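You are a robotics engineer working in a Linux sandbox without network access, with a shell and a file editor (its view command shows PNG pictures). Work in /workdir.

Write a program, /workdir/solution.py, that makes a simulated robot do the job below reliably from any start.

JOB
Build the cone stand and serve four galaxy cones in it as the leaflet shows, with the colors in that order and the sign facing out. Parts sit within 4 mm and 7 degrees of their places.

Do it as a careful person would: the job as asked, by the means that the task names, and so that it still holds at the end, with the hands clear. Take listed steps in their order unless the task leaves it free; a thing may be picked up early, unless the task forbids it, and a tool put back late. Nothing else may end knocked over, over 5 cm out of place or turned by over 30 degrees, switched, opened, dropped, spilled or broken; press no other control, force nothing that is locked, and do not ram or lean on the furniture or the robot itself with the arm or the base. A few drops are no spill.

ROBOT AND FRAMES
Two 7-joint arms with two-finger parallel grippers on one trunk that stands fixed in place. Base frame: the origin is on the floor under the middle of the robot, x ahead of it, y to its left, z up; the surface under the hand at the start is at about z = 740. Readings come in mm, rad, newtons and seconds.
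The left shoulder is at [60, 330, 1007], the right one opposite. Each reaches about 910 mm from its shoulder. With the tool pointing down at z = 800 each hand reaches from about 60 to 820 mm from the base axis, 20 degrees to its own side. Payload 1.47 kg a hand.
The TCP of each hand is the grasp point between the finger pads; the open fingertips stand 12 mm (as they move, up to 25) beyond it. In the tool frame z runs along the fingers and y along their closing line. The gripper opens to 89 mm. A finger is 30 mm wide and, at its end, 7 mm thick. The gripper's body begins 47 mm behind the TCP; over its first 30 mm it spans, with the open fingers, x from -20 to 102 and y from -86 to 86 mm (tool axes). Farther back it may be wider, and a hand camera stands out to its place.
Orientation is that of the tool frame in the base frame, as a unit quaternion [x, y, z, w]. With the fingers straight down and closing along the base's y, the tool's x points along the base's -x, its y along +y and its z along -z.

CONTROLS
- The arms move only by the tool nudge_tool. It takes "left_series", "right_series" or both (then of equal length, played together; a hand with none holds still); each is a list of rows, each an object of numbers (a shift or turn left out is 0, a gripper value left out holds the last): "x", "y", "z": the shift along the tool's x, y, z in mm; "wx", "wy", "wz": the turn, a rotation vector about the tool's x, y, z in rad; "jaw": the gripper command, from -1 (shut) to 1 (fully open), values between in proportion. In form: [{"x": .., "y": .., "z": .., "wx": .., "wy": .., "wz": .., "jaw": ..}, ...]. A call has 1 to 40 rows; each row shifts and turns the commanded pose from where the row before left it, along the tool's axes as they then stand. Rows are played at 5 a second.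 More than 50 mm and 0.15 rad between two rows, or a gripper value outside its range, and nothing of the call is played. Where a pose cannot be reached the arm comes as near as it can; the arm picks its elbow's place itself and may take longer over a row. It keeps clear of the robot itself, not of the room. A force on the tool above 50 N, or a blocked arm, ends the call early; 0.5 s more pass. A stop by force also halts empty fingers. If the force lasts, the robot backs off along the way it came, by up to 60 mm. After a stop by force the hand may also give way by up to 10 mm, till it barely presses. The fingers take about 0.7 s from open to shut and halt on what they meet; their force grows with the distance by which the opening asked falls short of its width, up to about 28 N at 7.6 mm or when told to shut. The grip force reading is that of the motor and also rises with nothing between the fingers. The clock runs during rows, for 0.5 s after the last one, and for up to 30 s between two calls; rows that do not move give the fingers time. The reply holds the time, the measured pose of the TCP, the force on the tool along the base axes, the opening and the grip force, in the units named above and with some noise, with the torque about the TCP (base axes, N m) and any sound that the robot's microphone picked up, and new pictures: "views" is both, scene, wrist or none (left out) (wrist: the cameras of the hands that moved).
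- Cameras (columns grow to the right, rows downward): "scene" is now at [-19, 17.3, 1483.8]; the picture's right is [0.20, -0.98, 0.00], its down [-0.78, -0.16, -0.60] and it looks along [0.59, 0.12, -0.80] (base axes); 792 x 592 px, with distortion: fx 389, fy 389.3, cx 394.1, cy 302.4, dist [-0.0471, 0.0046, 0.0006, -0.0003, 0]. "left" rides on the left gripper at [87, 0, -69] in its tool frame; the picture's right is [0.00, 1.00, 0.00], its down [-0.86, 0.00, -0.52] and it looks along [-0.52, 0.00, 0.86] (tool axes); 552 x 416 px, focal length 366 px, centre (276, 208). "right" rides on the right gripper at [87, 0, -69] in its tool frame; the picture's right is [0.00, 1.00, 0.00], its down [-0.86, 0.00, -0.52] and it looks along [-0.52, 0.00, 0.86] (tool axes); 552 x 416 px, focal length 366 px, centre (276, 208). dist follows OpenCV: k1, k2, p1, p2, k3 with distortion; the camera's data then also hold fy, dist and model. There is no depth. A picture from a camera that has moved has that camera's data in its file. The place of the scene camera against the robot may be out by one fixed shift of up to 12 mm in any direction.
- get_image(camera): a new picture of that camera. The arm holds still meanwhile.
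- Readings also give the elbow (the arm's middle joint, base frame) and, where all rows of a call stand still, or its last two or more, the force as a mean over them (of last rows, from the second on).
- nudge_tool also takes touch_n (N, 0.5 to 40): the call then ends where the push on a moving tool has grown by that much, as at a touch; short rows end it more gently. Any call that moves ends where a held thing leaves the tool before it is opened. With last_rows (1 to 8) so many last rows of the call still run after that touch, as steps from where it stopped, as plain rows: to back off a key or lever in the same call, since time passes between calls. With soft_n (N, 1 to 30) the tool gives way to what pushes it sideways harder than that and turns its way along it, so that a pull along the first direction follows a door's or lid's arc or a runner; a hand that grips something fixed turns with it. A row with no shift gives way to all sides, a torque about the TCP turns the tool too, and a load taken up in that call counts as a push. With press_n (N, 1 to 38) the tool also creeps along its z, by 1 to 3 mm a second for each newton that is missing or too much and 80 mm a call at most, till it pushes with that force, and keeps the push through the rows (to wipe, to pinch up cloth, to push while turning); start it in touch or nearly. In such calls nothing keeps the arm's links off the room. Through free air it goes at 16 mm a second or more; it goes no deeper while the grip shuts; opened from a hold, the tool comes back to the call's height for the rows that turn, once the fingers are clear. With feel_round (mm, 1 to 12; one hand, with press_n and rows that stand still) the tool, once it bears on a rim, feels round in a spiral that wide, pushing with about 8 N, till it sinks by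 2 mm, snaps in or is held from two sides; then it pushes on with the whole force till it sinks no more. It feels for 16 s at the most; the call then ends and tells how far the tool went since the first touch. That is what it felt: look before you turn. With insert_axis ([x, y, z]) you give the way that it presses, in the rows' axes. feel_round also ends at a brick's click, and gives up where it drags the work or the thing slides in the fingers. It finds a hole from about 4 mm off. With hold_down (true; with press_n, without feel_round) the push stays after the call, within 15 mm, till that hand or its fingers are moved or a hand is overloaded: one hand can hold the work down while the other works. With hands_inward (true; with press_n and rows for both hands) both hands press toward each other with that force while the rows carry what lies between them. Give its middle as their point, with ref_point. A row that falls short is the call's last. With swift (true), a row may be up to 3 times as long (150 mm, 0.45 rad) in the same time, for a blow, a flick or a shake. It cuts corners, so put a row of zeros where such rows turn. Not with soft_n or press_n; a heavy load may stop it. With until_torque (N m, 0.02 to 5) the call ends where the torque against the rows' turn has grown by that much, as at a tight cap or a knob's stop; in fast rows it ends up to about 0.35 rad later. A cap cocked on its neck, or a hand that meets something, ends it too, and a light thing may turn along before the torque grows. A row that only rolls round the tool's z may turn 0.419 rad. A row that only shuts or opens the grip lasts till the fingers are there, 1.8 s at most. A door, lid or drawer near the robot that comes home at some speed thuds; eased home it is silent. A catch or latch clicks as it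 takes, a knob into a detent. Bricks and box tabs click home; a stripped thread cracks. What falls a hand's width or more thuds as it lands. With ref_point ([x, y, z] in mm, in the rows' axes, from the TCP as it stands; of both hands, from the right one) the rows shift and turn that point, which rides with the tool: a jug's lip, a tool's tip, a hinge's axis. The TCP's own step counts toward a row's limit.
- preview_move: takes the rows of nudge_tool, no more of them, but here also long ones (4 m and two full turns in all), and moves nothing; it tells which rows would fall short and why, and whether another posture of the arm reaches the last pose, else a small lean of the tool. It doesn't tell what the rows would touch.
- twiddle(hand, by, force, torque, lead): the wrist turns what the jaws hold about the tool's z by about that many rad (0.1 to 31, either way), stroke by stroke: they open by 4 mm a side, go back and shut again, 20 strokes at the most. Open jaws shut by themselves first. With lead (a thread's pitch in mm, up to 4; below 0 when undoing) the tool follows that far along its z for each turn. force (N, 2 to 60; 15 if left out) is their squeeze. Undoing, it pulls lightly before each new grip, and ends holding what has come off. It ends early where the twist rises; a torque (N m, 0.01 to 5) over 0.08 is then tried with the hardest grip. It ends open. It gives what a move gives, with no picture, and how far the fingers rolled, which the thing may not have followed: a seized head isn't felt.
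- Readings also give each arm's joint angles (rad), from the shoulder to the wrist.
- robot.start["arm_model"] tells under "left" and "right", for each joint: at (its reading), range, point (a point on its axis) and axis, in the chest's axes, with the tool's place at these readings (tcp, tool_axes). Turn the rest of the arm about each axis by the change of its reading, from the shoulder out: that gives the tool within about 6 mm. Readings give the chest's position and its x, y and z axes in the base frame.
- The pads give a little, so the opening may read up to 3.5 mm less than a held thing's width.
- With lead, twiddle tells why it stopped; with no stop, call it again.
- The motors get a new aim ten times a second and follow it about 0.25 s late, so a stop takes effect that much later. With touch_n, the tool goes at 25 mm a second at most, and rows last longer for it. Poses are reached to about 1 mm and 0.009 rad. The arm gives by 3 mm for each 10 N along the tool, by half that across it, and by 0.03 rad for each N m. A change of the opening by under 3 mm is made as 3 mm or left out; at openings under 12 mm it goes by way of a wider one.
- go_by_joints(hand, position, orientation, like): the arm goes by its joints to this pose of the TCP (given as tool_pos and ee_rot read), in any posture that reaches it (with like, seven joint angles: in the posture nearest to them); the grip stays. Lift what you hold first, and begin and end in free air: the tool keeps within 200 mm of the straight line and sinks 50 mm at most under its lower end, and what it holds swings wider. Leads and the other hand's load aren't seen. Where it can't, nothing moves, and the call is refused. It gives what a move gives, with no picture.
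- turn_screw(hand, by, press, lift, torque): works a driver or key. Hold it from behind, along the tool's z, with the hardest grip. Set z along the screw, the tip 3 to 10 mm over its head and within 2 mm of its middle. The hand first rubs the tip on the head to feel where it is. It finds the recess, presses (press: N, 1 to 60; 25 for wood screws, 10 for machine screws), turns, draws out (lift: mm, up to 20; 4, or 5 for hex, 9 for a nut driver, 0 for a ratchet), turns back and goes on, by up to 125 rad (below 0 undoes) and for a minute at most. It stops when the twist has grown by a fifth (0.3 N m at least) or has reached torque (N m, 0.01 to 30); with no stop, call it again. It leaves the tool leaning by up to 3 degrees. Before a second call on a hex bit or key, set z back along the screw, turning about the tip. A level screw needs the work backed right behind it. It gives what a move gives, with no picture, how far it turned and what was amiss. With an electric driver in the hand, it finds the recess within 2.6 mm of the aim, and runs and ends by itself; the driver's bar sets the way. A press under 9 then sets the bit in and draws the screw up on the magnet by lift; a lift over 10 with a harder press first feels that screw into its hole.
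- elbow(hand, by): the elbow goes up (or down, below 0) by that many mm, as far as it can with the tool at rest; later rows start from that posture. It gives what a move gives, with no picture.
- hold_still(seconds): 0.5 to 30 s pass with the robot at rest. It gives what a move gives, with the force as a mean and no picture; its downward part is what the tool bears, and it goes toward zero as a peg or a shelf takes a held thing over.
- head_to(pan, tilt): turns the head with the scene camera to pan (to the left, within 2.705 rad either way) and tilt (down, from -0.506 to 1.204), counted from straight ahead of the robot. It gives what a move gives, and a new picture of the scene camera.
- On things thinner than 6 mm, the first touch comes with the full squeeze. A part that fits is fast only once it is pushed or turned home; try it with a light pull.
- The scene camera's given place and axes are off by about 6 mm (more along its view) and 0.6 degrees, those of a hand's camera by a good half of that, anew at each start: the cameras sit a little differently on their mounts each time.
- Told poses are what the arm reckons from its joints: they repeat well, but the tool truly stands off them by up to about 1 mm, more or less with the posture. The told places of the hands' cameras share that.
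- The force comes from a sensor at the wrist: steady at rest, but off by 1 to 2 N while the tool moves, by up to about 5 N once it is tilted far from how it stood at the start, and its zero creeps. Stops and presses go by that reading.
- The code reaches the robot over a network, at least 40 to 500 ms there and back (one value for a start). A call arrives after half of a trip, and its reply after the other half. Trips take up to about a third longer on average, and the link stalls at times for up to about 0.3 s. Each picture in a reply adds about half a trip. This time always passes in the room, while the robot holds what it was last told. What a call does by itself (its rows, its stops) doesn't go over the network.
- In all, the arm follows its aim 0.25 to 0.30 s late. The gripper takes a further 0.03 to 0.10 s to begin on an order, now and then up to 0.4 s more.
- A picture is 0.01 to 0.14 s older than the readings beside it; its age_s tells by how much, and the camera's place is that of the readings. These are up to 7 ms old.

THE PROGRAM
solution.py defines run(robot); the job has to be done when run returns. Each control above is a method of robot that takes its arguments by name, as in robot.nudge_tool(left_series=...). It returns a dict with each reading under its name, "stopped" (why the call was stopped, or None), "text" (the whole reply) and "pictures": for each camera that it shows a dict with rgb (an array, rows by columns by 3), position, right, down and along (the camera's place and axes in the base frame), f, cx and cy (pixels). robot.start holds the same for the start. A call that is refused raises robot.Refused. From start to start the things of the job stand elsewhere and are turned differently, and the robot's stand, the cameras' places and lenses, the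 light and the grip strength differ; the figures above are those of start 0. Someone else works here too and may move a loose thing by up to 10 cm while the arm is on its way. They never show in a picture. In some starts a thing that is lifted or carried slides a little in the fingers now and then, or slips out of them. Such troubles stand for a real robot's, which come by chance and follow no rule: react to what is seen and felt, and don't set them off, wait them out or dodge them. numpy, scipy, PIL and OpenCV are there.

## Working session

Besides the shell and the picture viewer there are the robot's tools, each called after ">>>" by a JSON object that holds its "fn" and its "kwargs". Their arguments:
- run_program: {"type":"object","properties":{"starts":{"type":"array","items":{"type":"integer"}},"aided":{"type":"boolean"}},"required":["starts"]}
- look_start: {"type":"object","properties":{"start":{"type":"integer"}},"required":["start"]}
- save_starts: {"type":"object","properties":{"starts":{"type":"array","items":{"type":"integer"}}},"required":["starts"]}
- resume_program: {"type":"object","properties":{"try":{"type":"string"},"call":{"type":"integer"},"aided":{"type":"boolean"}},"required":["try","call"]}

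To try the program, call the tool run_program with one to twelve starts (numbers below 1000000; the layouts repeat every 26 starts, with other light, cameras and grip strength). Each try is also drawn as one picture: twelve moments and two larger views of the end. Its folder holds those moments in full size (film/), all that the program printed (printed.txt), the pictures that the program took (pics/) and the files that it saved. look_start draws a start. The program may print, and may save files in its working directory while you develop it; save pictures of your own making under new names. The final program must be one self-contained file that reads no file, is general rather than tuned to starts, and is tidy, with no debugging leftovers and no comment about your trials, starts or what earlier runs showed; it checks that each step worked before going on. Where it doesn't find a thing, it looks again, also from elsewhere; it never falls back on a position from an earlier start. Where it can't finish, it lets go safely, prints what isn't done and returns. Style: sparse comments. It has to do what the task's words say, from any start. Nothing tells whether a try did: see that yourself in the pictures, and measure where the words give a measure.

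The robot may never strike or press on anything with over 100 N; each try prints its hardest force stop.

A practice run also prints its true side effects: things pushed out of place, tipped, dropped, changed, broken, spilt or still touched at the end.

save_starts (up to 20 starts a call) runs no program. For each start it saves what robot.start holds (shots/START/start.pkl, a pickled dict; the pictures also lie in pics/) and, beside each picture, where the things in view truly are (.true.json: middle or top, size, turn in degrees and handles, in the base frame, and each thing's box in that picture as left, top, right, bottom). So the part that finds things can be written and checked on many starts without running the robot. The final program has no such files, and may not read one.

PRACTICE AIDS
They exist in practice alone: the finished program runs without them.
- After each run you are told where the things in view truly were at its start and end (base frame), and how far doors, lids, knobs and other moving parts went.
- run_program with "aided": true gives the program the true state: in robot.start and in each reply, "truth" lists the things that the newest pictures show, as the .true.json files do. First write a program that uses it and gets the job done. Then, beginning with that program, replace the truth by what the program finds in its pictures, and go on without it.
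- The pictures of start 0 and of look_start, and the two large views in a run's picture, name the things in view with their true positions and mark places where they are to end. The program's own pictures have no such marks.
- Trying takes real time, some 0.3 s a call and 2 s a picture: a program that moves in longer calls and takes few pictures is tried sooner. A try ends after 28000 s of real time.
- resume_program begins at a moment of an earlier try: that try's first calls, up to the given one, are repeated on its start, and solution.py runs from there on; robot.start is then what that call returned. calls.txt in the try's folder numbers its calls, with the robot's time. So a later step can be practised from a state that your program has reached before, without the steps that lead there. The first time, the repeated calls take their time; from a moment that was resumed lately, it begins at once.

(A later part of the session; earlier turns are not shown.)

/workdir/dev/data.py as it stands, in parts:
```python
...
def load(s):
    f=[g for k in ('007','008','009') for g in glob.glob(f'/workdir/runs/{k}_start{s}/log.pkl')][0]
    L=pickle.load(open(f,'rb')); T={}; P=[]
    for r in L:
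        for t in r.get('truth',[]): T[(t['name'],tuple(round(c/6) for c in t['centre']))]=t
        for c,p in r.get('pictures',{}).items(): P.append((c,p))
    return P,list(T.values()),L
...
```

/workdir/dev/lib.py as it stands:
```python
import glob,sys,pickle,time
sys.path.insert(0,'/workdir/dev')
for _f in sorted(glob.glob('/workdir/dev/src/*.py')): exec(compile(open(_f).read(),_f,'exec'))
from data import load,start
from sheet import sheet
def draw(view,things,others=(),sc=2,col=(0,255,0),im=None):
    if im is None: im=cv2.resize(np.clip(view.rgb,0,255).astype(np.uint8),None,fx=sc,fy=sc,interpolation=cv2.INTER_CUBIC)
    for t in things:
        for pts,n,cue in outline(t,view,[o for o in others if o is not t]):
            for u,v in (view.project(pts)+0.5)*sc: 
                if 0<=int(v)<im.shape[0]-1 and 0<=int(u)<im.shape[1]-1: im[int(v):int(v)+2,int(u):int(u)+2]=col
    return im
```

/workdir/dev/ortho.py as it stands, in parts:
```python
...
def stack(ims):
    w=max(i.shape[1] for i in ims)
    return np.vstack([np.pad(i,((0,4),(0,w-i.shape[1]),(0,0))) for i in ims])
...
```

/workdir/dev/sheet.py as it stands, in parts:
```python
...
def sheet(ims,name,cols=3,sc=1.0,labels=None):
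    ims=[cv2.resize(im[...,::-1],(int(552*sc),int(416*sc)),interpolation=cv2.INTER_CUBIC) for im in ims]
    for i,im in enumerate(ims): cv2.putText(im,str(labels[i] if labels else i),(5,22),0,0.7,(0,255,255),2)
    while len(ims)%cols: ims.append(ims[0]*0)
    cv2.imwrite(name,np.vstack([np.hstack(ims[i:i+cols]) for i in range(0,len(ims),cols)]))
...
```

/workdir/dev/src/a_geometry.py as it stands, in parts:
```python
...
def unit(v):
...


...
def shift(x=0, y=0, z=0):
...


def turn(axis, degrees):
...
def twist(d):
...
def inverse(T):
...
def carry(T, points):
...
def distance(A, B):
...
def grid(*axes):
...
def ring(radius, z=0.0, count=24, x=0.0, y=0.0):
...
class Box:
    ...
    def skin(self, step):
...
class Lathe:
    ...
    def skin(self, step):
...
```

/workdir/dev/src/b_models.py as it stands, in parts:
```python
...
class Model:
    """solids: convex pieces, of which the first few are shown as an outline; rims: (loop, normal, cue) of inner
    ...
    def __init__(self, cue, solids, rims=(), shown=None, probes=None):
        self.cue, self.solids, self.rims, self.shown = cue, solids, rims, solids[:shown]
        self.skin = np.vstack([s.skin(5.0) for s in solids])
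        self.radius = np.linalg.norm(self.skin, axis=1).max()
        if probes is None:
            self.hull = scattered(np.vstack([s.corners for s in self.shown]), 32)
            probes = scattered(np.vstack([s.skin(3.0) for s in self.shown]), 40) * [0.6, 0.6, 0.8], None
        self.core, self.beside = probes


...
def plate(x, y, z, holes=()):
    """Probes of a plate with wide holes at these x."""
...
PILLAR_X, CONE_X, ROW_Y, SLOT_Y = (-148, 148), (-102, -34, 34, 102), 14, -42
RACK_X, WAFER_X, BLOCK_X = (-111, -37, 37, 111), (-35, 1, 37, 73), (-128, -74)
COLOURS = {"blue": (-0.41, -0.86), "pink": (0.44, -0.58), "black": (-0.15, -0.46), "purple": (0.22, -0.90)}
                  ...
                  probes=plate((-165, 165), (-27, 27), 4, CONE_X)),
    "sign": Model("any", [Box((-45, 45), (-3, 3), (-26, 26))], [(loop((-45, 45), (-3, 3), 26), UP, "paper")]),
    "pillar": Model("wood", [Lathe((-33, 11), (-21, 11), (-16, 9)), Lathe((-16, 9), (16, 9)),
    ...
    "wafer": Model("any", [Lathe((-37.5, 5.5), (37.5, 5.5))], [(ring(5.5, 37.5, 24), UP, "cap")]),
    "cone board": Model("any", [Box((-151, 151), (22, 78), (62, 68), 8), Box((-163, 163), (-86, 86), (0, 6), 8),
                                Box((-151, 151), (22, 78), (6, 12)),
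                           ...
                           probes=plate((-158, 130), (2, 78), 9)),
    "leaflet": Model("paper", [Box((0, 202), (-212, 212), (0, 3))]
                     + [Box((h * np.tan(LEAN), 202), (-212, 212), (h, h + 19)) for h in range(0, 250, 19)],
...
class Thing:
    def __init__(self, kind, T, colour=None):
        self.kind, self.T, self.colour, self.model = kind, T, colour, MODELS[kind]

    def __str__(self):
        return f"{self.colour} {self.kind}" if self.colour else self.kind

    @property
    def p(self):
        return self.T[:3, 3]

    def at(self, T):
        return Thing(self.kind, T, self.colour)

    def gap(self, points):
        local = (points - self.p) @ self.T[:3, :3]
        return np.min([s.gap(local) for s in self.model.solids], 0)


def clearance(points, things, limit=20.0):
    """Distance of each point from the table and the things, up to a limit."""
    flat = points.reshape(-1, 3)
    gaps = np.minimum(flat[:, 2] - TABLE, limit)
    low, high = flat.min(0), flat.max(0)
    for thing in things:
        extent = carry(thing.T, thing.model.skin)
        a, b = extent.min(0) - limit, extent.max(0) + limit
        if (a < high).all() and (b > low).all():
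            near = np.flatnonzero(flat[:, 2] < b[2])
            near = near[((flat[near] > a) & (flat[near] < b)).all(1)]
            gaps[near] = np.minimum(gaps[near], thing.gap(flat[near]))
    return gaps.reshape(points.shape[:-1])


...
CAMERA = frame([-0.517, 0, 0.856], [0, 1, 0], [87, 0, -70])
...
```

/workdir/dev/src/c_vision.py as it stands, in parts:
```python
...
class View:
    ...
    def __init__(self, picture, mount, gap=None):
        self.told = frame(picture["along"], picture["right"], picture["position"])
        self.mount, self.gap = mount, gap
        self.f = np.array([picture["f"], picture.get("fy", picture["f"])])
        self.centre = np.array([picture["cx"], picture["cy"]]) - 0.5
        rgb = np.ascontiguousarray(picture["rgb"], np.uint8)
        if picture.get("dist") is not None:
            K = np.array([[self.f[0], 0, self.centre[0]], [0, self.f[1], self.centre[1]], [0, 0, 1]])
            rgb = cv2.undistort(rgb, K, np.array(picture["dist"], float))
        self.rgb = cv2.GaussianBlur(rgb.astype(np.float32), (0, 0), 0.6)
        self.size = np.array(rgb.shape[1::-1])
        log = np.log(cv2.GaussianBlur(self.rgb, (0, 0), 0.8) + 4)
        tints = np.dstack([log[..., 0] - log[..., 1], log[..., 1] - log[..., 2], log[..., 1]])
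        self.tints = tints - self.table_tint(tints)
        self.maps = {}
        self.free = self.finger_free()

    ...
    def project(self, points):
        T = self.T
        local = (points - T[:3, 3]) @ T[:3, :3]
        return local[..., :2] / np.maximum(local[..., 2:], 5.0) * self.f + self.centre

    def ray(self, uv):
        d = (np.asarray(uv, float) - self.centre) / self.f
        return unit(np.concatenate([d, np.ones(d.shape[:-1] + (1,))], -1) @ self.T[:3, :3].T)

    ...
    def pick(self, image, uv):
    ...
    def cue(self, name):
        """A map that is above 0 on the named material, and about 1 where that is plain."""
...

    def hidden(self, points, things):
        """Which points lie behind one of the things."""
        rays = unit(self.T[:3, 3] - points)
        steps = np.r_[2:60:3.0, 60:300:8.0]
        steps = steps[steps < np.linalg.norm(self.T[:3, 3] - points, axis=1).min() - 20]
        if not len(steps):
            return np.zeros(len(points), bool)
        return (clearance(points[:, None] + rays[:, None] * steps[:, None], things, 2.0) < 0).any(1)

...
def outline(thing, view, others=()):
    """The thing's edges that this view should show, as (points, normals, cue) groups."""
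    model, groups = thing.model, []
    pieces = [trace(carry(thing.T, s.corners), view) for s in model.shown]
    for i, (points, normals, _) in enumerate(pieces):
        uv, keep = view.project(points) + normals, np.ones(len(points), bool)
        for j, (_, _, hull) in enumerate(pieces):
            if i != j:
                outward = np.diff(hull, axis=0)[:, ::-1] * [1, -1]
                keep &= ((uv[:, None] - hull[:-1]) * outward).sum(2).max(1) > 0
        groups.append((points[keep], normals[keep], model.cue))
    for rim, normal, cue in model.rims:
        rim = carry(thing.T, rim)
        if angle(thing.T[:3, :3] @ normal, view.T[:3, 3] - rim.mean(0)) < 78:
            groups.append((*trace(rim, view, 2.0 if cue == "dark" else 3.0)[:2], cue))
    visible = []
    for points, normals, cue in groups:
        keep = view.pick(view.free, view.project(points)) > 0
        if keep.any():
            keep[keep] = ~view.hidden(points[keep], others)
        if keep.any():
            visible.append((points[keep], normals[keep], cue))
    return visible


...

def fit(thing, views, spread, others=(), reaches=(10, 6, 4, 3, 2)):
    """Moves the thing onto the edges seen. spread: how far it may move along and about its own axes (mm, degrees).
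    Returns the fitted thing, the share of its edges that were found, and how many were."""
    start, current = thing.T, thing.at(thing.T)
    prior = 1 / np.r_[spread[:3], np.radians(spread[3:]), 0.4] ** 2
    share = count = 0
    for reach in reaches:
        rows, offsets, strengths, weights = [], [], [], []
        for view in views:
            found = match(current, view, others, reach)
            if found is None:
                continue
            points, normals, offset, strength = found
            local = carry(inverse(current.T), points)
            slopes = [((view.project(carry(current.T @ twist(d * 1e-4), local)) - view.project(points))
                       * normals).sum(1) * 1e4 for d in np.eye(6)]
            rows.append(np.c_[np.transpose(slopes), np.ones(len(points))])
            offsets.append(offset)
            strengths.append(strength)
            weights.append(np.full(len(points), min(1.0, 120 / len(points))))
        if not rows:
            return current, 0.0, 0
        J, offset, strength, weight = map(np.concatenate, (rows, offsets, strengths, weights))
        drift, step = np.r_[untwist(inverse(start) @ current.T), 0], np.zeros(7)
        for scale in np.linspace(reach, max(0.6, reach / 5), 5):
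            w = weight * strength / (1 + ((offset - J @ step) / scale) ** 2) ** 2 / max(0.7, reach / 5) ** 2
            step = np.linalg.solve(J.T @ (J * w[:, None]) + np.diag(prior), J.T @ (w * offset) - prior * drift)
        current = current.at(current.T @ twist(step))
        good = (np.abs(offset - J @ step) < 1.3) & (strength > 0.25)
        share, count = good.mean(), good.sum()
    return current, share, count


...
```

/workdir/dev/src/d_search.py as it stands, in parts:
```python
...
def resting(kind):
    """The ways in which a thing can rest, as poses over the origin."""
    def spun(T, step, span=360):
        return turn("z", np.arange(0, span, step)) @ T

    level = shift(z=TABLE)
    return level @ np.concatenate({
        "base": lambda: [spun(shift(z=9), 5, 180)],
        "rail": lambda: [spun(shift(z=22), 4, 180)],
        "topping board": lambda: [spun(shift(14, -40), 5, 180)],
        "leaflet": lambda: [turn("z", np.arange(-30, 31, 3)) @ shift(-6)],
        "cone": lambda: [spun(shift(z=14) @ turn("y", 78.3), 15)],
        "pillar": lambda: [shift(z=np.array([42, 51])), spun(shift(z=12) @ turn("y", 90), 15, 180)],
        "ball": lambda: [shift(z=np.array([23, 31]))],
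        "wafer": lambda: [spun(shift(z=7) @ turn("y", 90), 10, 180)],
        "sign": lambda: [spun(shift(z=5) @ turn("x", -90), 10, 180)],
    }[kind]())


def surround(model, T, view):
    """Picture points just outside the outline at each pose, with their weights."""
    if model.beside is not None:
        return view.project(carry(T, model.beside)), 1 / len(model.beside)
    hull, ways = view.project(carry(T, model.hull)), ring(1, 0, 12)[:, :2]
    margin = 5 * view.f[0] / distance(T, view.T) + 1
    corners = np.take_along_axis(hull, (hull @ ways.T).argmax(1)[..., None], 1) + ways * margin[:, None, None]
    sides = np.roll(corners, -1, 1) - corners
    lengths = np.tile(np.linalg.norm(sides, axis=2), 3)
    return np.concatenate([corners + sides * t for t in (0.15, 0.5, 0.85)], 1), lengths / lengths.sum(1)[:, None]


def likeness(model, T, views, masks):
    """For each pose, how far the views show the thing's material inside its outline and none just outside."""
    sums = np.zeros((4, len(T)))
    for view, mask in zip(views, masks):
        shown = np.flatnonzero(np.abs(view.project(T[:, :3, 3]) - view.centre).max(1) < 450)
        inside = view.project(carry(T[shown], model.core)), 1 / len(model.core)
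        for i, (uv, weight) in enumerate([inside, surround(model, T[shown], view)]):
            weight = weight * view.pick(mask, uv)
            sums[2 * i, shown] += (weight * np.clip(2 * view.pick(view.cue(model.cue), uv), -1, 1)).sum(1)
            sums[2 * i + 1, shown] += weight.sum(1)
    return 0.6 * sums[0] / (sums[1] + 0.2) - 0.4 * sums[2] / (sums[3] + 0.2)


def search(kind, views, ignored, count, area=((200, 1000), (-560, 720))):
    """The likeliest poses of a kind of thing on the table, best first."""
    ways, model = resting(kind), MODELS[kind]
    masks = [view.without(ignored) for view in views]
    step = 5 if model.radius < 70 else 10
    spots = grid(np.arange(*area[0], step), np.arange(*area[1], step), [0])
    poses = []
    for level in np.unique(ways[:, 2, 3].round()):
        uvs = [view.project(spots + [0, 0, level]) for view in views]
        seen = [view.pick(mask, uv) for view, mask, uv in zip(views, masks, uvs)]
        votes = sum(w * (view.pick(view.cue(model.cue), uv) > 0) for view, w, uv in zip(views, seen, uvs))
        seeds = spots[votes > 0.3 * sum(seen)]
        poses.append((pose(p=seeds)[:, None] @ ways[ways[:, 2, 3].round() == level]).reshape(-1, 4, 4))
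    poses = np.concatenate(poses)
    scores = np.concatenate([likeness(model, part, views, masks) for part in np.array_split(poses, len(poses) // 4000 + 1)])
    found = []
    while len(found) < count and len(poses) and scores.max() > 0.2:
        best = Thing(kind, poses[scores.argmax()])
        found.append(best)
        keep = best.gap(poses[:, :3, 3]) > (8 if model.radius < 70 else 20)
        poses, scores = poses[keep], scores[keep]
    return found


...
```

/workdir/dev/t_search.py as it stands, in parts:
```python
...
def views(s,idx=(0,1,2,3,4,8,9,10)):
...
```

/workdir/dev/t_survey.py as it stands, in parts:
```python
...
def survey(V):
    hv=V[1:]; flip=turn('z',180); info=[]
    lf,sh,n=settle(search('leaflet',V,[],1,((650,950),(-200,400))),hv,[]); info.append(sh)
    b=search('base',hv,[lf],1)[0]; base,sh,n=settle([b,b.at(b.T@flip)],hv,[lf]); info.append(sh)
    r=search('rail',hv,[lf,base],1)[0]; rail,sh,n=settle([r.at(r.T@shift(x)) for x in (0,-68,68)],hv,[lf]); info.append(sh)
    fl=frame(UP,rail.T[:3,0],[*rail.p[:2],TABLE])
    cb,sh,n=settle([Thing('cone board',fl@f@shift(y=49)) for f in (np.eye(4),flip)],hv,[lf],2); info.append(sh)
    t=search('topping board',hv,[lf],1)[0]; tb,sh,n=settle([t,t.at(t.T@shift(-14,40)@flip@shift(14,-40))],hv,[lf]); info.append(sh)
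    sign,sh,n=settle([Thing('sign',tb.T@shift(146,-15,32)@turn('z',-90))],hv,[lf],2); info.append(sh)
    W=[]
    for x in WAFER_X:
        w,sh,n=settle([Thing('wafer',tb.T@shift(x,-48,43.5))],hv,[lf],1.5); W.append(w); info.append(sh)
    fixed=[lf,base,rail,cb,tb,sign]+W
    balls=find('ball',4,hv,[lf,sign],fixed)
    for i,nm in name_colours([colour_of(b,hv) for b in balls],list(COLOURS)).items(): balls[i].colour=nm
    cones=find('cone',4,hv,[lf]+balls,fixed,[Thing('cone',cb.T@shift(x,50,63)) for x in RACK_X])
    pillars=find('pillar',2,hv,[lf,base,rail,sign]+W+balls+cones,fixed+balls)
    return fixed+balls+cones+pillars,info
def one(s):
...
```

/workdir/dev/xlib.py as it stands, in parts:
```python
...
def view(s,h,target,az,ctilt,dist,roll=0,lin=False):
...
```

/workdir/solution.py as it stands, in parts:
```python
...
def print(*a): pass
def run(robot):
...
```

View /workdir/view/a.png

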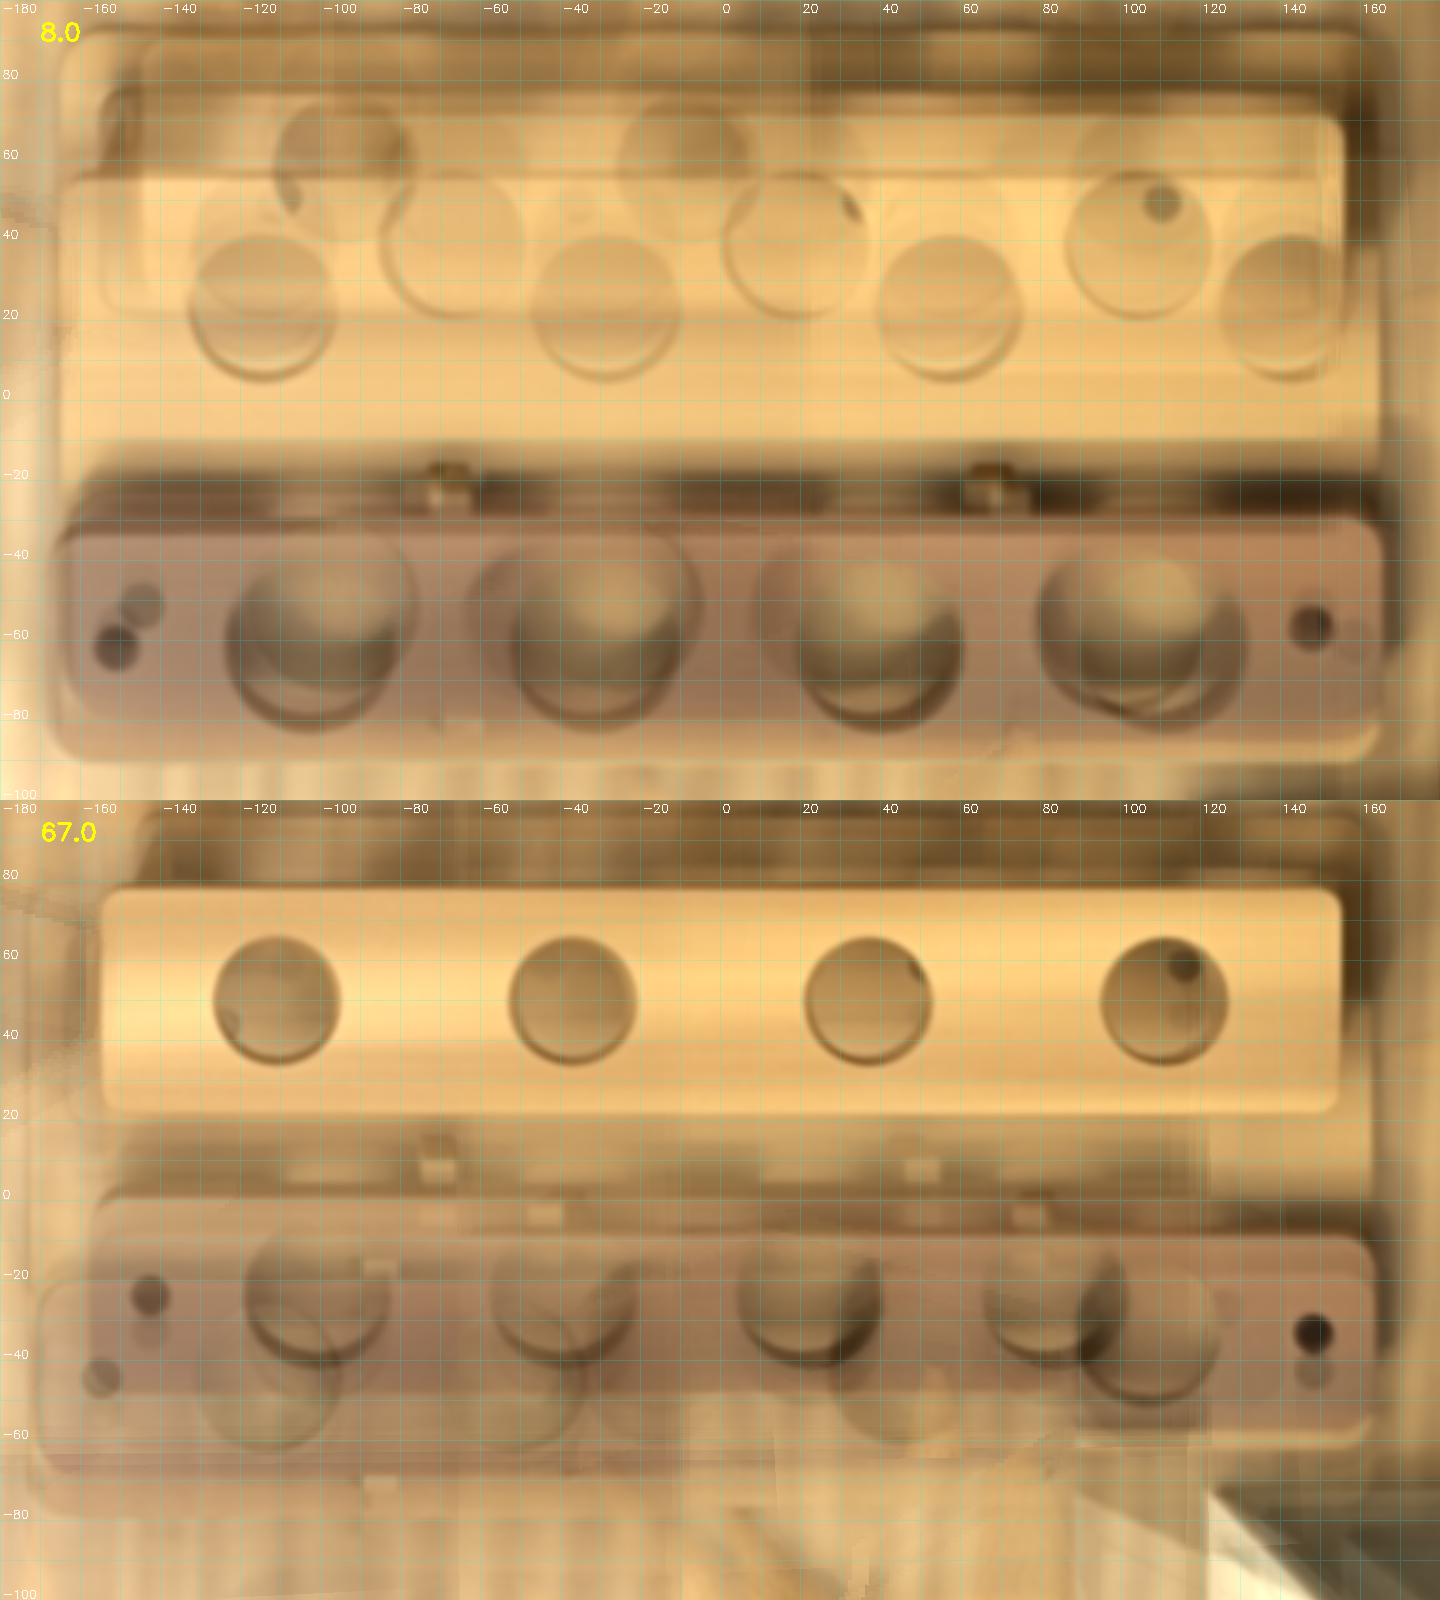

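View /workdir/view/b.png

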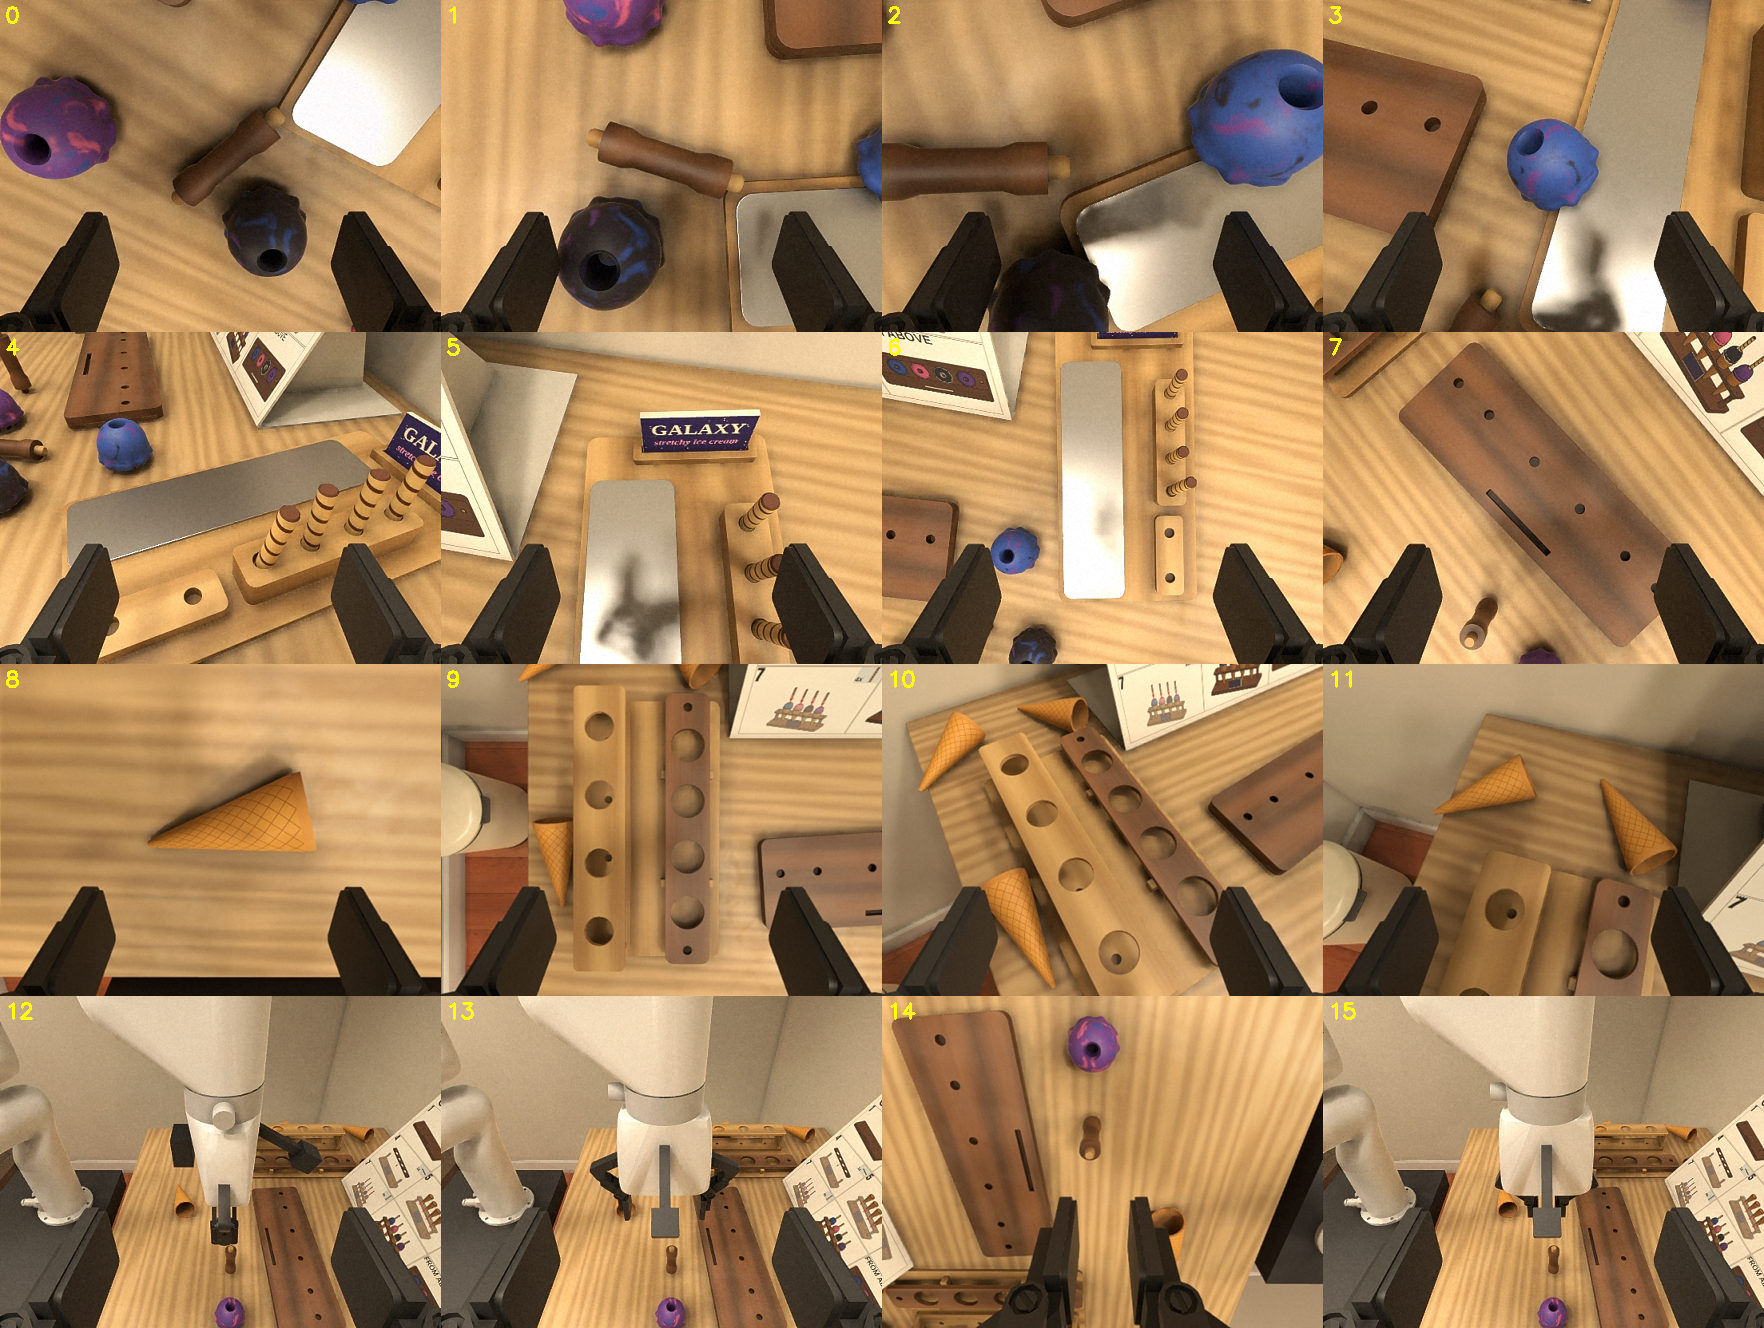

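```bash
cd /workdir/dev; python3 - <<'E'
p='/workdir/dev/src/b_models.py'; s=open(p).read()
a=s.index('    "cone board": Model'); b=s.index('    "leaflet": Model')
s=s[:a]+'''    "cone board": Model("any", [Box((-155, 155), (22, 78), (62, 68), 8), Box((-165, 165), (-90, 91), (0, 6), 8),
                                Box((-155, 155), (22, 78), (6, 12)),
                                *[Box((x - 4, x + 4), (24, 76), (6, 62)) for x in (-150, 150)],
                                *[Box((x - 5, x + 5), (-86, -17), (6, 20)) for x in (-68, 68)],
                                *[Box((x - 5, x + 5), y, (20, 26)) for x in (-68, 68) for y in ((-86, -80), (-23, -17))]],
                        [(ring(16, 68, 40, x, 50), UP, "any") for x in RACK_X], shown=1),
    "topping board": Model("metal", [Box((-160, 119.5), (4, 76), (6, 9), 10), Box((-166, 166), (-82, 83), (0, 6), 8),
                                     Box((-156, -63), (-64, -32), (6, 18)), Box((-51, 89), (-64, -32), (6, 30)),
                                     Box((134, 158), (-68, 38), (6, 18))],
                           [(ring(5.6, 18, 24, x, -48), UP, "dark") for x in BLOCK_X], shown=1,
                           probes=plate((-160, 119.5), (4, 76), 9)),
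'''+s[b:]
s=s.replace('(-128, -74)','(-135.5, -83.5)')
s=s.replace('''        self.radius = np.linalg.norm(self.skin, axis=1).max()
''','''        self.radius = np.linalg.norm(self.skin, axis=1).max()
        self.bounds = grid(*zip(self.skin.min(0), self.skin.max(0)))
''')
s=s.replace('extent = carry(thing.T, thing.model.skin)','extent = carry(thing.T, thing.model.bounds)')
s=s.replace('''            near = near[((flat[near] > a) & (flat[near] < b)).all(1)]
            gaps[near] = np.minimum(gaps[near], thing.gap(flat[near]))''','''            near = near[((flat[near] > a) & (flat[near] < b)).all(1)]
            if len(near):
                gaps[near] = np.minimum(gaps[near], thing.gap(flat[near]))''')
s=s.replace('''"sign": Model("any", [Box((-45, 45), (-3, 3), (-26, 26))]''','''"sign": Model("sign", [Box((-45, 45), (-3, 3), (-26, 26))]''')
open(p,'w').write(s)
p='/workdir/dev/src/c_vision.py'; s=open(p).read()
s=s.replace('min(1.0, 120 / len(points))','min(0.3, 40 / len(points))').replace('/ max(0.7, reach / 5) ** 2','/ max(0.7, reach / 3) ** 2')
s=s.replace('''                "cap":''','''                "sign": lambda: [np.maximum(self.cue("paper"), self.cue("ball"))],
                "cap":''')
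s=s.replace('''    def hidden(self, points, things):
        """Which points lie behind one of the things."""
        rays = unit(self.T[:3, 3] - points)
        steps = np.r_[2:60:3.0, 60:300:8.0]''','''    def hidden(self, points, things):
        """Which points lie behind one of the things."""
        rays = unit(self.T[:3, 3] - points)
        steps = np.r_[2:30:3.0, 30:90:5.0, 90:300:14.0]''')
s=s.replace('''        self.mount, self.gap = mount, gap
''','''        self.T, self.mount, self.gap = self.told @ mount, mount, gap
        self.tool = self.told @ inverse(CAMERA)
''')
s=s.replace('''    @property
    def T(self):
        return self.told @ self.mount

    @property
    def tool(self):
        return self.told @ inverse(CAMERA)

''','')
s=s.replace('''        T = self.T
        local = (points - T[:3, 3]) @ T[:3, :3]''','''        local = (points - self.T[:3, 3]) @ self.T[:3, :3]''')
s=s.replace('''    model, groups = thing.model, []
''','''    model, groups = thing.model, []
    if not view.pick(view.free, view.project(carry(thing.T, model.core))).any():
        return []
''')
s=s.replace('''            slopes = [((view.project(carry(current.T @ twist(d * 1e-4), local)) - view.project(points))
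                       * normals).sum(1) * 1e4 for d in np.eye(6)]
            rows.append(np.c_[np.transpose(slopes), np.ones(len(points))])''','''            nudged = view.project(carry(current.T @ NUDGES, local)) - view.project(points)
            rows.append(np.c_[(nudged * normals).sum(2).T * 1e4, np.ones(len(points))])''')
s=s.replace('''def fit(thing''','''NUDGES = np.array([twist(d) for d in np.eye(6) * 1e-4])


def fit(thing''')
open(p,'w').write(s)
p='/workdir/dev/src/d_search.py'; s=open(p).read()
s=s.replace('shift(14, -40)','shift(20, -40)')
open(p,'w').write(s)
p='/workdir/dev/t_survey.py'; s=open(p).read()
s=s.replace('shift(-14,40)@flip@shift(14,-40)','shift(-20,40)@flip@shift(20,-40)').replace('shift(y=49)','shift(y=52)')
s=s.replace("turn('z',-90))],hv,[lf],2)","turn('z',-90))],hv,[lf,tb],1)").replace("43.5))],hv,[lf],1.5)","43.5))],hv,[lf,tb],1)")
open(p,'w').write(s)
E
cat > t_prof.py <<'E'
from t_survey import *
import cProfile,pstats
cProfile.run('print(one(4)[0])','/tmp/p'); pstats.Stats('/tmp/p').sort_stats('tottime').print_stats(14)
E
export OMP_NUM_THREADS=1 OPENBLAS_NUM_THREADS=1; python3 t_prof.py | cut -c1-260
```

```text
4 [0.91 0.98 0.9  0.91 0.99 0.98 0.95 0.96 0.98 1.  ] 21s
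    ba:1,0 ra:2,0 si:2,1 wa:1,0 wa:1,0 wa:1,0 wa:36,0 ba:1,1(1.8) ba:2,1(1.8) ba:10,1(1.8) ba:2,2(1.8) co:1,0(1.8) co:1,1(1.8) co:1,0(1.7) co:5,-9(1.3) pi:1,0(1.7) pi:1,0(1.6)
Fri Dec 25 05:11:21 2026    /tmp/p

         938015 function calls (935316 primitive calls) in 21.602 seconds

   Ordered by: internal time
   List reduced from 345 to 14 due to restriction <14>

   ncalls  tottime  percall  cumtime  percall filename:lineno(function)
    10586    6.386    0.001    6.386    0.001 /workdir/dev/src/c_vision.py:53(project)
    12261    2.911    0.000    2.958    0.000 /workdir/dev/src/a_geometry.py:50(carry)
     5374    2.296    0.000    5.209    0.001 /workdir/dev/src/c_vision.py:65(pick)
    55758    1.234    0.000    1.234    0.000 {method 'reduce' of 'numpy.ufunc' objects}
    11052    0.737    0.000    0.737    0.000 {method 'astype' of 'numpy.ndarray' objects}
      579    0.615    0.001    5.289    0.009 /workdir/dev/src/d_search.py:24(surround)
       82    0.610    0.007   16.506    0.201 /workdir/dev/src/d_search.py:36(likeness)
     1738    0.608    0.000    0.608    0.000 {method 'argmax' of 'numpy.ndarray' objects}
        8    0.356    0.044    0.917    0.115 /workdir/dev/src/c_vision.py:6(__init__)
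        7    0.291    0.042   17.463    2.495 /workdir/dev/src/d_search.py:49(search)
     1417    0.289    0.000    0.687    0.000 /workdir/dev/src/c_vision.py:98(edges)
     1635    0.186    0.000    0.553    0.000 /workdir/dev/src/c_vision.py:121(trace)
```

```bash
cd /workdir/dev; python3 - <<'E'
p='/workdir/dev/src/c_vision.py'; s=open(p).read()
s=s.replace('''    def ray(self, uv):''','''    def project_poses(self, T, points):
        """The points of a thing at each of many poses, as complex pixel places."""
        local = (inverse(self.T) @ T)[:, :3].reshape(-1, 4) @ np.c_[points, np.ones(len(points))].T
        x, y, z = local.astype(np.float32).reshape(len(T), 3, -1).transpose(1, 0, 2)
        scale, f, centre = 1 / np.maximum(z, 5), self.f.tolist(), self.centre.tolist()
        return x * scale * f[0] + centre[0] + 1j * (y * scale * f[1] + centre[1])

    def ray(self, uv):''')
open(p,'w').write(s)
p='/workdir/dev/src/d_search.py'; s=open(p).read()
a=s.index('def surround'); b=s.index('def search')
s=s[:a]+'''def surround(model, T, view):
    """Pixel places just outside the outline at each pose, with their weights."""
    if model.beside is not None:
        return view.project_poses(T, model.beside), 1 / len(model.beside)
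    hull, ways = view.project_poses(T, model.hull), np.exp(2j * np.pi * np.arange(12) / 12).astype(np.complex64)
    outermost = np.stack([(hull * way.conj()).real.argmax(1) for way in ways], 1)
    corners = np.take_along_axis(hull, outermost, 1) + ways * (5 * view.f[0] / distance(T, view.T) + 1)[:, None]
    sides = np.roll(corners, -1, 1) - corners
    lengths = np.tile(np.abs(sides), 3)
    return np.concatenate([corners + sides * t for t in (0.15, 0.5, 0.85)], 1), lengths / lengths.sum(1)[:, None]


def likeness(model, T, views, masks):
    """For each pose, how far the views show the thing's material inside its outline and none just outside."""
    sums = np.zeros((2, len(T), 2))
    for view, mask in zip(views, masks):
        votes = np.dstack([mask * np.clip(2 * view.cue(model.cue), -1, 1), mask])
        shown = np.flatnonzero(np.abs(view.project(T[:, :3, 3]) - view.centre).max(1) < 300 + model.radius)
        for part in np.split(shown, range(2000, len(shown), 2000)) if len(shown) else ():
            inside = view.project_poses(T[part], model.core), 1 / len(model.core)
            for i, (at, weight) in enumerate([inside, surround(model, T[part], view)]):
                seen = cv2.remap(votes, at.real.astype(np.float32), at.imag.astype(np.float32), cv2.INTER_NEAREST)
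                sums[i, part] += np.stack([(seen[..., k] * weight).sum(1) for k in (0, 1)], 1)
    return [0.6, -0.4] @ (sums[..., 0] / (sums[..., 1] + 0.2))


'''+s[b:]
s=s.replace('''np.concatenate([likeness(model, part, views, masks) for part in np.array_split(poses, len(poses) // 4000 + 1)])''','likeness(model, poses, views, masks)')
open(p,'w').write(s)
E
export OMP_NUM_THREADS=1 OPENBLAS_NUM_THREADS=1; python3 t_prof.py | cut -c1-200 | head -16; time python3 t_survey.py
```

```text
4 [0.91 0.98 0.9  0.91 0.99 0.98 0.95 0.96 0.98 1.  ] 9s
    ba:1,0 ra:2,0 si:2,1 wa:1,0 wa:1,0 wa:1,0 wa:36,0 ba:1,1(1.8) ba:2,1(1.8) ba:10,1(1.8) ba:2,2(1.8) co:1,0(1.8) co:1,1(1.8) co:1,0(1.7) co:5,-9(1.3) pi:1,0(1.7) pi:1,0(1.6)
Fri Dec 25 05:12:01 2026    /tmp/p

         925758 function calls (923059 primitive calls) in 9.251 seconds

   Ordered by: internal time
   List reduced from 349 to 14 due to restriction <14>

   ncalls  tottime  percall  cumtime  percall filename:lineno(function)
     1302    1.749    0.001    2.207    0.002 /workdir/dev/src/c_vision.py:57(project_poses)
    55238    1.018    0.000    1.018    0.000 {method 'reduce' of 'numpy.ufunc' objects}
     4958    0.787    0.000    0.787    0.000 {remap}
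       27    0.574    0.021    4.851    0.180 /workdir/dev/src/d_search.py:36(likeness)
    12884    0.512    0.000    0.512    0.000 {method 'astype' of 'numpy.ndarray' objects}
     9039    0.391    0.000    0.391    0.000 /workdir/dev/src/c_vision.py:53(project)
0 [0.91 0.95 0.93 0.9  0.9  1.   0.98 0.96 1.   1.  ] 8s
    ba:1,0 ra:1,0 si:1,0 wa:1,1 wa:1,0 wa:1,0 wa:35,0 ba:4,-2(1.7) ba:2,1(1.7) ba:3,1(1.7) ba:3,-2(1.6) co:1,1(1.9) co:1,1(1.9) co:1,1(1.9) co:1,1(1.9) pi:1,0(1.8) pi:1,0(1.7)
1 [0.82 0.96 0.88 0.85 0.97 0.99 0.93 0.93 0.98 0.97] 7s
    ba:3,0 ra:1,0 si:3,0 wa:1,0 wa:1,1 wa:2,0 wa:37,0 ba:3,2(1.8) ba:3,2(1.7) ba:2,2(1.7) ba:2,1(1.6) co:3,1(1.8) co:3,-0(1.8) co:3,2(1.7) co:3,0(1.7) pi:1,0(1.7) pi:3,0(1.6)
2 [0.74 0.75 0.93 0.94 0.94 0.98 0.94 0.95 0.97 0.97] 8s
    ba:8,0 ra:1,0 si:7,1 wa:6,1 wa:7,0 wa:7,0 wa:37,0 ba:7,1(1.8) ba:7,2(1.8) ba:7,2(1.6) ba:7,0(1.6) co:1,1(1.9) co:1,0(1.8) co:1,-0(1.7) co:2,-4(1.5) pi:6,1(1.8) pi:6,1(1.7)
3 [0.81 0.98 0.88 0.93 0.94 0.99 0.91 0.9  0.97 0.97] 6s
    ba:2,0 ra:1,0 si:2,0 wa:2,1 wa:2,1 wa:2,1 wa:35,1 ba:2,2(1.8) ba:2,1(1.8) ba:2,1(1.8) ba:3,2(1.6) co:1,0(1.8) co:3,-1(1.8) co:2,2(1.8) co:1,1(1.8) pi:3,0(1.8) pi:1,0(1.7)
4 [0.91 0.98 0.9  0.91 0.99 0.98 0.95 0.96 0.98 1.  ] 12s
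    ba:1,0 ra:2,0 si:2,1 wa:1,0 wa:1,0 wa:1,0 wa:36,0 ba:1,1(1.8) ba:2,1(1.8) ba:10,1(1.8) ba:2,2(1.8) co:1,0(1.8) co:1,1(1.8) co:1,0(1.7) co:5,-9(1.3) pi:1,0(1.7) pi:1,0(1.6)
5 [0.81 0.93 0.9  0.88 0.91 1.   0.94 0.93 0.97 0.98] 7s
    ba:3,0 ra:2,0 si:3,0 wa:2,0 wa:2,0 wa:2,0 wa:36,0 ba:2,1(1.8) ba:2,2(1.8) ba:2,0(1.7) ba:2,2(1.7) co:1,1(1.8) co:1,0(1.8) co:2,1(1.8) co:1,1(1.6) pi:1,0(1.8) pi:1,0(1.7)
6 [0.88 0.99 0.82 0.85 0.91 0.99 0.94 1.   1.   1.  ] 10s
    ba:1,0 ra:1,0 si:1,1 wa:1,0 wa:1,0 wa:1,0 wa:36,1 ba:1,1(1.8) ba:2,2(1.8) ba:2,2(1.7) ba:4,1(1.7) co:1,2(1.8) co:0,0(1.7) co:8,-10(1.2) co:31,-5(0.9) pi:1,0(1.8) pi:1,0(1.6)
7 [0.85 0.96 0.91 0.9  0.89 0.97 0.95 0.94 0.93 0.92] 8s
    ba:0,0 ra:1,0 si:1,1 wa:0,0 wa:0,0 wa:1,1 wa:36,1 ba:0,1(1.8) ba:10,2(1.7) ba:2,2(1.6) ba:7,2(1.5) co:1,2(1.8) co:1,1(1.8) co:8,-8(1.6) co:1,-1(1.6) pi:1,0(1.7) pi:7,1(1.2)
8 [0.84 0.99 0.88 0.92 1.   0.99 0.95 0.98 1.   0.98] 8s
    ba:1,0 ra:1,0 si:1,1 wa:1,0 wa:0,0 wa:1,0 wa:36,0 ba:1,0(1.9) ba:2,1(1.8) ba:2,1(1.7) ba:10,2(1.7) co:1,1(1.8) co:1,1(1.8) co:1,0(1.8) co:3,-3(1.6) pi:1,0(1.8) pi:9,1(1.6)
9 [0.76 0.79 0.84 0.85 0.94 0.98 0.95 0.94 0.96 0.98] 7s
    ba:3,0 ra:1,0 si:2,1 wa:1,1 wa:2,0 wa:1,1 wa:35,1 ba:6,2(1.8) ba:2,2(1.8) ba:3,3(1.7) ba:5,-14(1.4) co:0,1(1.8) co:1,1(1.8) co:1,0(1.8) co:1,0(1.7) pi:1,0(1.8) pi:1,0(1.8)
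10 [0.76 0.92 0.85 0.84 0.92 0.95 0.94 0.95 0.97 1.  ] 7s
    ba:3,0 ra:1,0 si:3,1 wa:2,1 wa:1,0 wa:2,0 wa:35,0 ba:3,1(1.8) ba:2,1(1.8) ba:1,2(1.8) ba:4,3(1.4) co:3,0(1.8) co:2,2(1.8) co:2,-0(1.7) co:2,2(1.6) pi:2,0(1.6) pi:666,90(1.0)
11 [0.69 0.67 0.93 0.93 0.58 0.89 0.6  0.61 0.61 0.51] 5s
    ba:2,0 ra:1,0 si:5,2 wa:5,4 wa:4,7 wa:3,6 wa:32,4 ba:2,0(1.7) ba:6,0(1.6) ba:6,4(1.5) ba:2,1(1.4) co:1,-1(1.8) co:2,1(1.8) co:2,2(1.8) co:1,1(1.8) pi:4,1(1.7) pi:5,0(1.6)
12 [0.93 0.99 0.89 0.95 0.9  0.99 0.98 0.95 0.92 1.  ] 7s
    ba:2,0 ra:1,0 si:3,1 wa:2,1 wa:2,1 wa:2,1 wa:37,0 ba:2,2(1.9) ba:2,1(1.8) ba:2,1(1.7) ba:1,1(1.6) co:1,0(1.9) co:1,0(1.8) co:4,-8(1.5) co:12,-18(1.4) pi:9,1(1.7) pi:1,0(1.7)
13 [0.83 0.99 0.92 0.89 0.95 0.98 0.88 0.92 0.9  0.97] 7s
    ba:1,0 ra:1,0 si:3,1 wa:2,0 wa:2,0 wa:2,0 wa:37,0 ba:1,0(1.8) ba:1,1(1.8) ba:2,2(1.7) ba:1,1(1.6) co:2,1(1.8) co:0,1(1.8) co:2,1(1.7) co:9,-10(1.2) pi:10,1(1.3) pi:778,90(1.0)
14 [0.65 0.62 0.87 0.85 0.86 0.94 0.85 0.83 0.9  0.93] 7s
    ba:2,0 ra:0,0 si:2,0 wa:2,1 wa:1,1 wa:1,1 wa:36,0 ba:4,1(1.8) ba:4,0(1.8) ba:4,1(1.6) ba:1,0(1.6) co:1,1(1.8) co:0,1(1.7) co:5,-8(1.4) co:3,1(1.1) pi:2,0(1.8) pi:1,1(1.6)
15 [0.81 0.87 0.86 0.83 0.89 0.98 1.   0.93 0.98 0.94] 6s
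    ba:5,0 ra:1,0 si:11,3 wa:7,1 wa:7,1 wa:6,2 wa:41,2 ba:3,1(1.7) ba:11,3(1.7) ba:5,1(1.7) ba:5,1(1.5) co:2,2(1.8) co:1,1(1.8) co:2,1(1.7) co:2,1(1.7) pi:3,1(1.8) pi:9,-0(1.8)
16 [0.89 0.98 0.89 0.94 0.98 1.   0.97 0.93 0.97 0.97] 5s
    ba:0,0 ra:1,0 si:1,1 wa:1,0 wa:1,0 wa:1,0 wa:36,0 ba:3,0(1.8) ba:0,0(1.8) ba:10,2(1.7) ba:1,0(1.6) co:2,0(1.8) co:0,0(1.8) co:1,2(1.8) co:1,-0(1.8) pi:2,0(1.8) pi:1,0(1.8)
17 [0.69 0.58 0.89 0.92 0.85 0.97 0.9  0.95 0.93 0.92] 6s
    ba:1,0 ra:1,0 si:4,2 wa:6,0 wa:6,0 wa:5,0 wa:40,0 ba:4,1(1.7) ba:3,2(1.7) ba:8,1(1.5) ba:3,-2(1.4) co:1,1(1.8) co:1,2(1.8) co:1,1(1.8) co:2,-0(1.7) pi:3,-0(1.7) pi:2,0(1.6)
18 [0.88 0.96 0.89 0.83 0.98 0.98 0.94 0.97 1.   1.  ] 7s
    ba:2,0 ra:2,0 si:1,0 wa:1,1 wa:1,0 wa:1,1 wa:36,1 ba:10,3(1.8) ba:3,1(1.8) ba:1,-2(1.6) ba:2,2(1.6) co:3,0(1.8) co:2,1(1.8) co:5,3(1.3) pi:1,0(1.8) pi:10,1(1.3)
19 [0.47 0.74 0.9  0.87 0.64 0.   0.81 0.79 0.74 0.21] 6s
    ba:2,0 ra:1,0 si:33,0 wa:10,7 wa:9,8 wa:35,8 wa:70,1 ba:6,-2(1.7) ba:13,3(1.5) ba:12,2(1.4) ba:4,11(1.3) co:1,1(1.8) co:1,1(1.4) co:2,1(1.4) pi:13,0(1.8) pi:12,0(1.5)
20 [0.86 0.96 0.93 0.92 0.93 0.99 0.94 0.94 0.96 0.96] 6s
    ba:2,0 ra:1,0 si:2,1 wa:1,0 wa:1,0 wa:1,0 wa:37,0 ba:2,1(1.8) ba:1,1(1.8) ba:2,1(1.8) ba:1,-2(1.6) co:1,1(1.9) co:1,2(1.8) co:2,1(1.8) co:1,1(1.8) pi:2,0(1.8) pi:9,1(1.7)
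21 [0.85 0.75 0.92 0.92 0.86 0.97 0.97 0.96 0.97 0.95] 7s
    ba:2,0 ra:2,0 si:7,1 wa:8,1 wa:8,1 wa:8,1 wa:40,0 ba:1,1(1.7) ba:3,3(1.6) ba:3,1(1.6) ba:4,-15(1.4) co:2,1(1.8) co:2,0(1.8) co:1,2(1.8) co:2,-7(1.4) pi:8,0(1.8) pi:5,0(1.5)
22 [0.77 0.74 0.92 0.91 0.91 0.99 0.98 0.93 0.97 1.  ] 6s
    ba:2,0 ra:1,0 si:5,1 wa:4,0 wa:4,0 wa:4,0 wa:39,0 ba:5,1(1.7) ba:4,1(1.7) ba:2,4(1.7) ba:3,3(1.7) co:2,0(1.8) co:2,1(1.8) co:1,1(1.6) co:5,-7(1.3) pi:5,0(1.7) pi:4,0(1.5)
23 [0.71 0.8  0.94 0.91 0.85 0.99 0.89 0.89 0.95 0.97] 5s
    ba:4,0 ra:1,0 si:8,1 wa:6,1 wa:6,0 wa:7,0 wa:39,0 ba:6,1(1.8) ba:7,1(1.8) ba:5,1(1.8) ba:6,2(1.7) co:2,1(1.8) co:1,0(1.7) co:4,-6(1.5) co:5,-2(1.4) pi:6,0(1.9) pi:2,0(1.5)
24 [0.63 0.5  0.9  0.92 0.97 0.99 0.93 0.98 0.98 0.98] 6s
    ba:4,0 ra:2,0 si:9,2 wa:7,1 wa:7,0 wa:8,1 wa:40,1 ba:8,0(1.8) ba:8,1(1.8) ba:8,1(1.8) ba:10,5(1.8) co:2,-0(1.8) co:2,2(1.7) co:2,1(1.7) co:8,-11(1.5) pi:10,1(1.7) pi:7,0(1.7)
25 [0.77 0.84 0.89 0.89 0.59 0.88 0.92 0.71 0.72 0.69] 5s
    ba:3,0 ra:2,0 si:11,2 wa:6,6 wa:6,6 wa:5,3 wa:31,2 ba:6,1(1.8) ba:5,4(1.6) ba:3,1(1.5) ba:6,2(1.4) co:3,0(1.8) co:4,0(1.8) co:3,-0(1.7) co:5,-7(1.6) pi:6,1(1.5) pi:6,1(1.4)
real	1m34.081s
user	2m59.107s
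sys	0m3.294s
```

```bash
cd /workdir/dev; cat > t_over2.py <<'E'
from t_search import *
ims=[];lab=[]
for a in sys.argv[1:]:
    s,i=map(int,a.split(':')); V,T=views(s,range(20)); W=[Thing(*w) for w in pickle.load(open('worlds.pkl','rb'))[s]]
    ims.append(draw(V[i],W,W)); lab.append(a)
sheet(ims,'../view/a.png',cols=3,sc=1.15,labels=lab)
E
python3 t_over2.py 10:8 10:10 10:4 13:8 13:10 13:4 18:2 18:3 19:2
```

```text
(no output)
```

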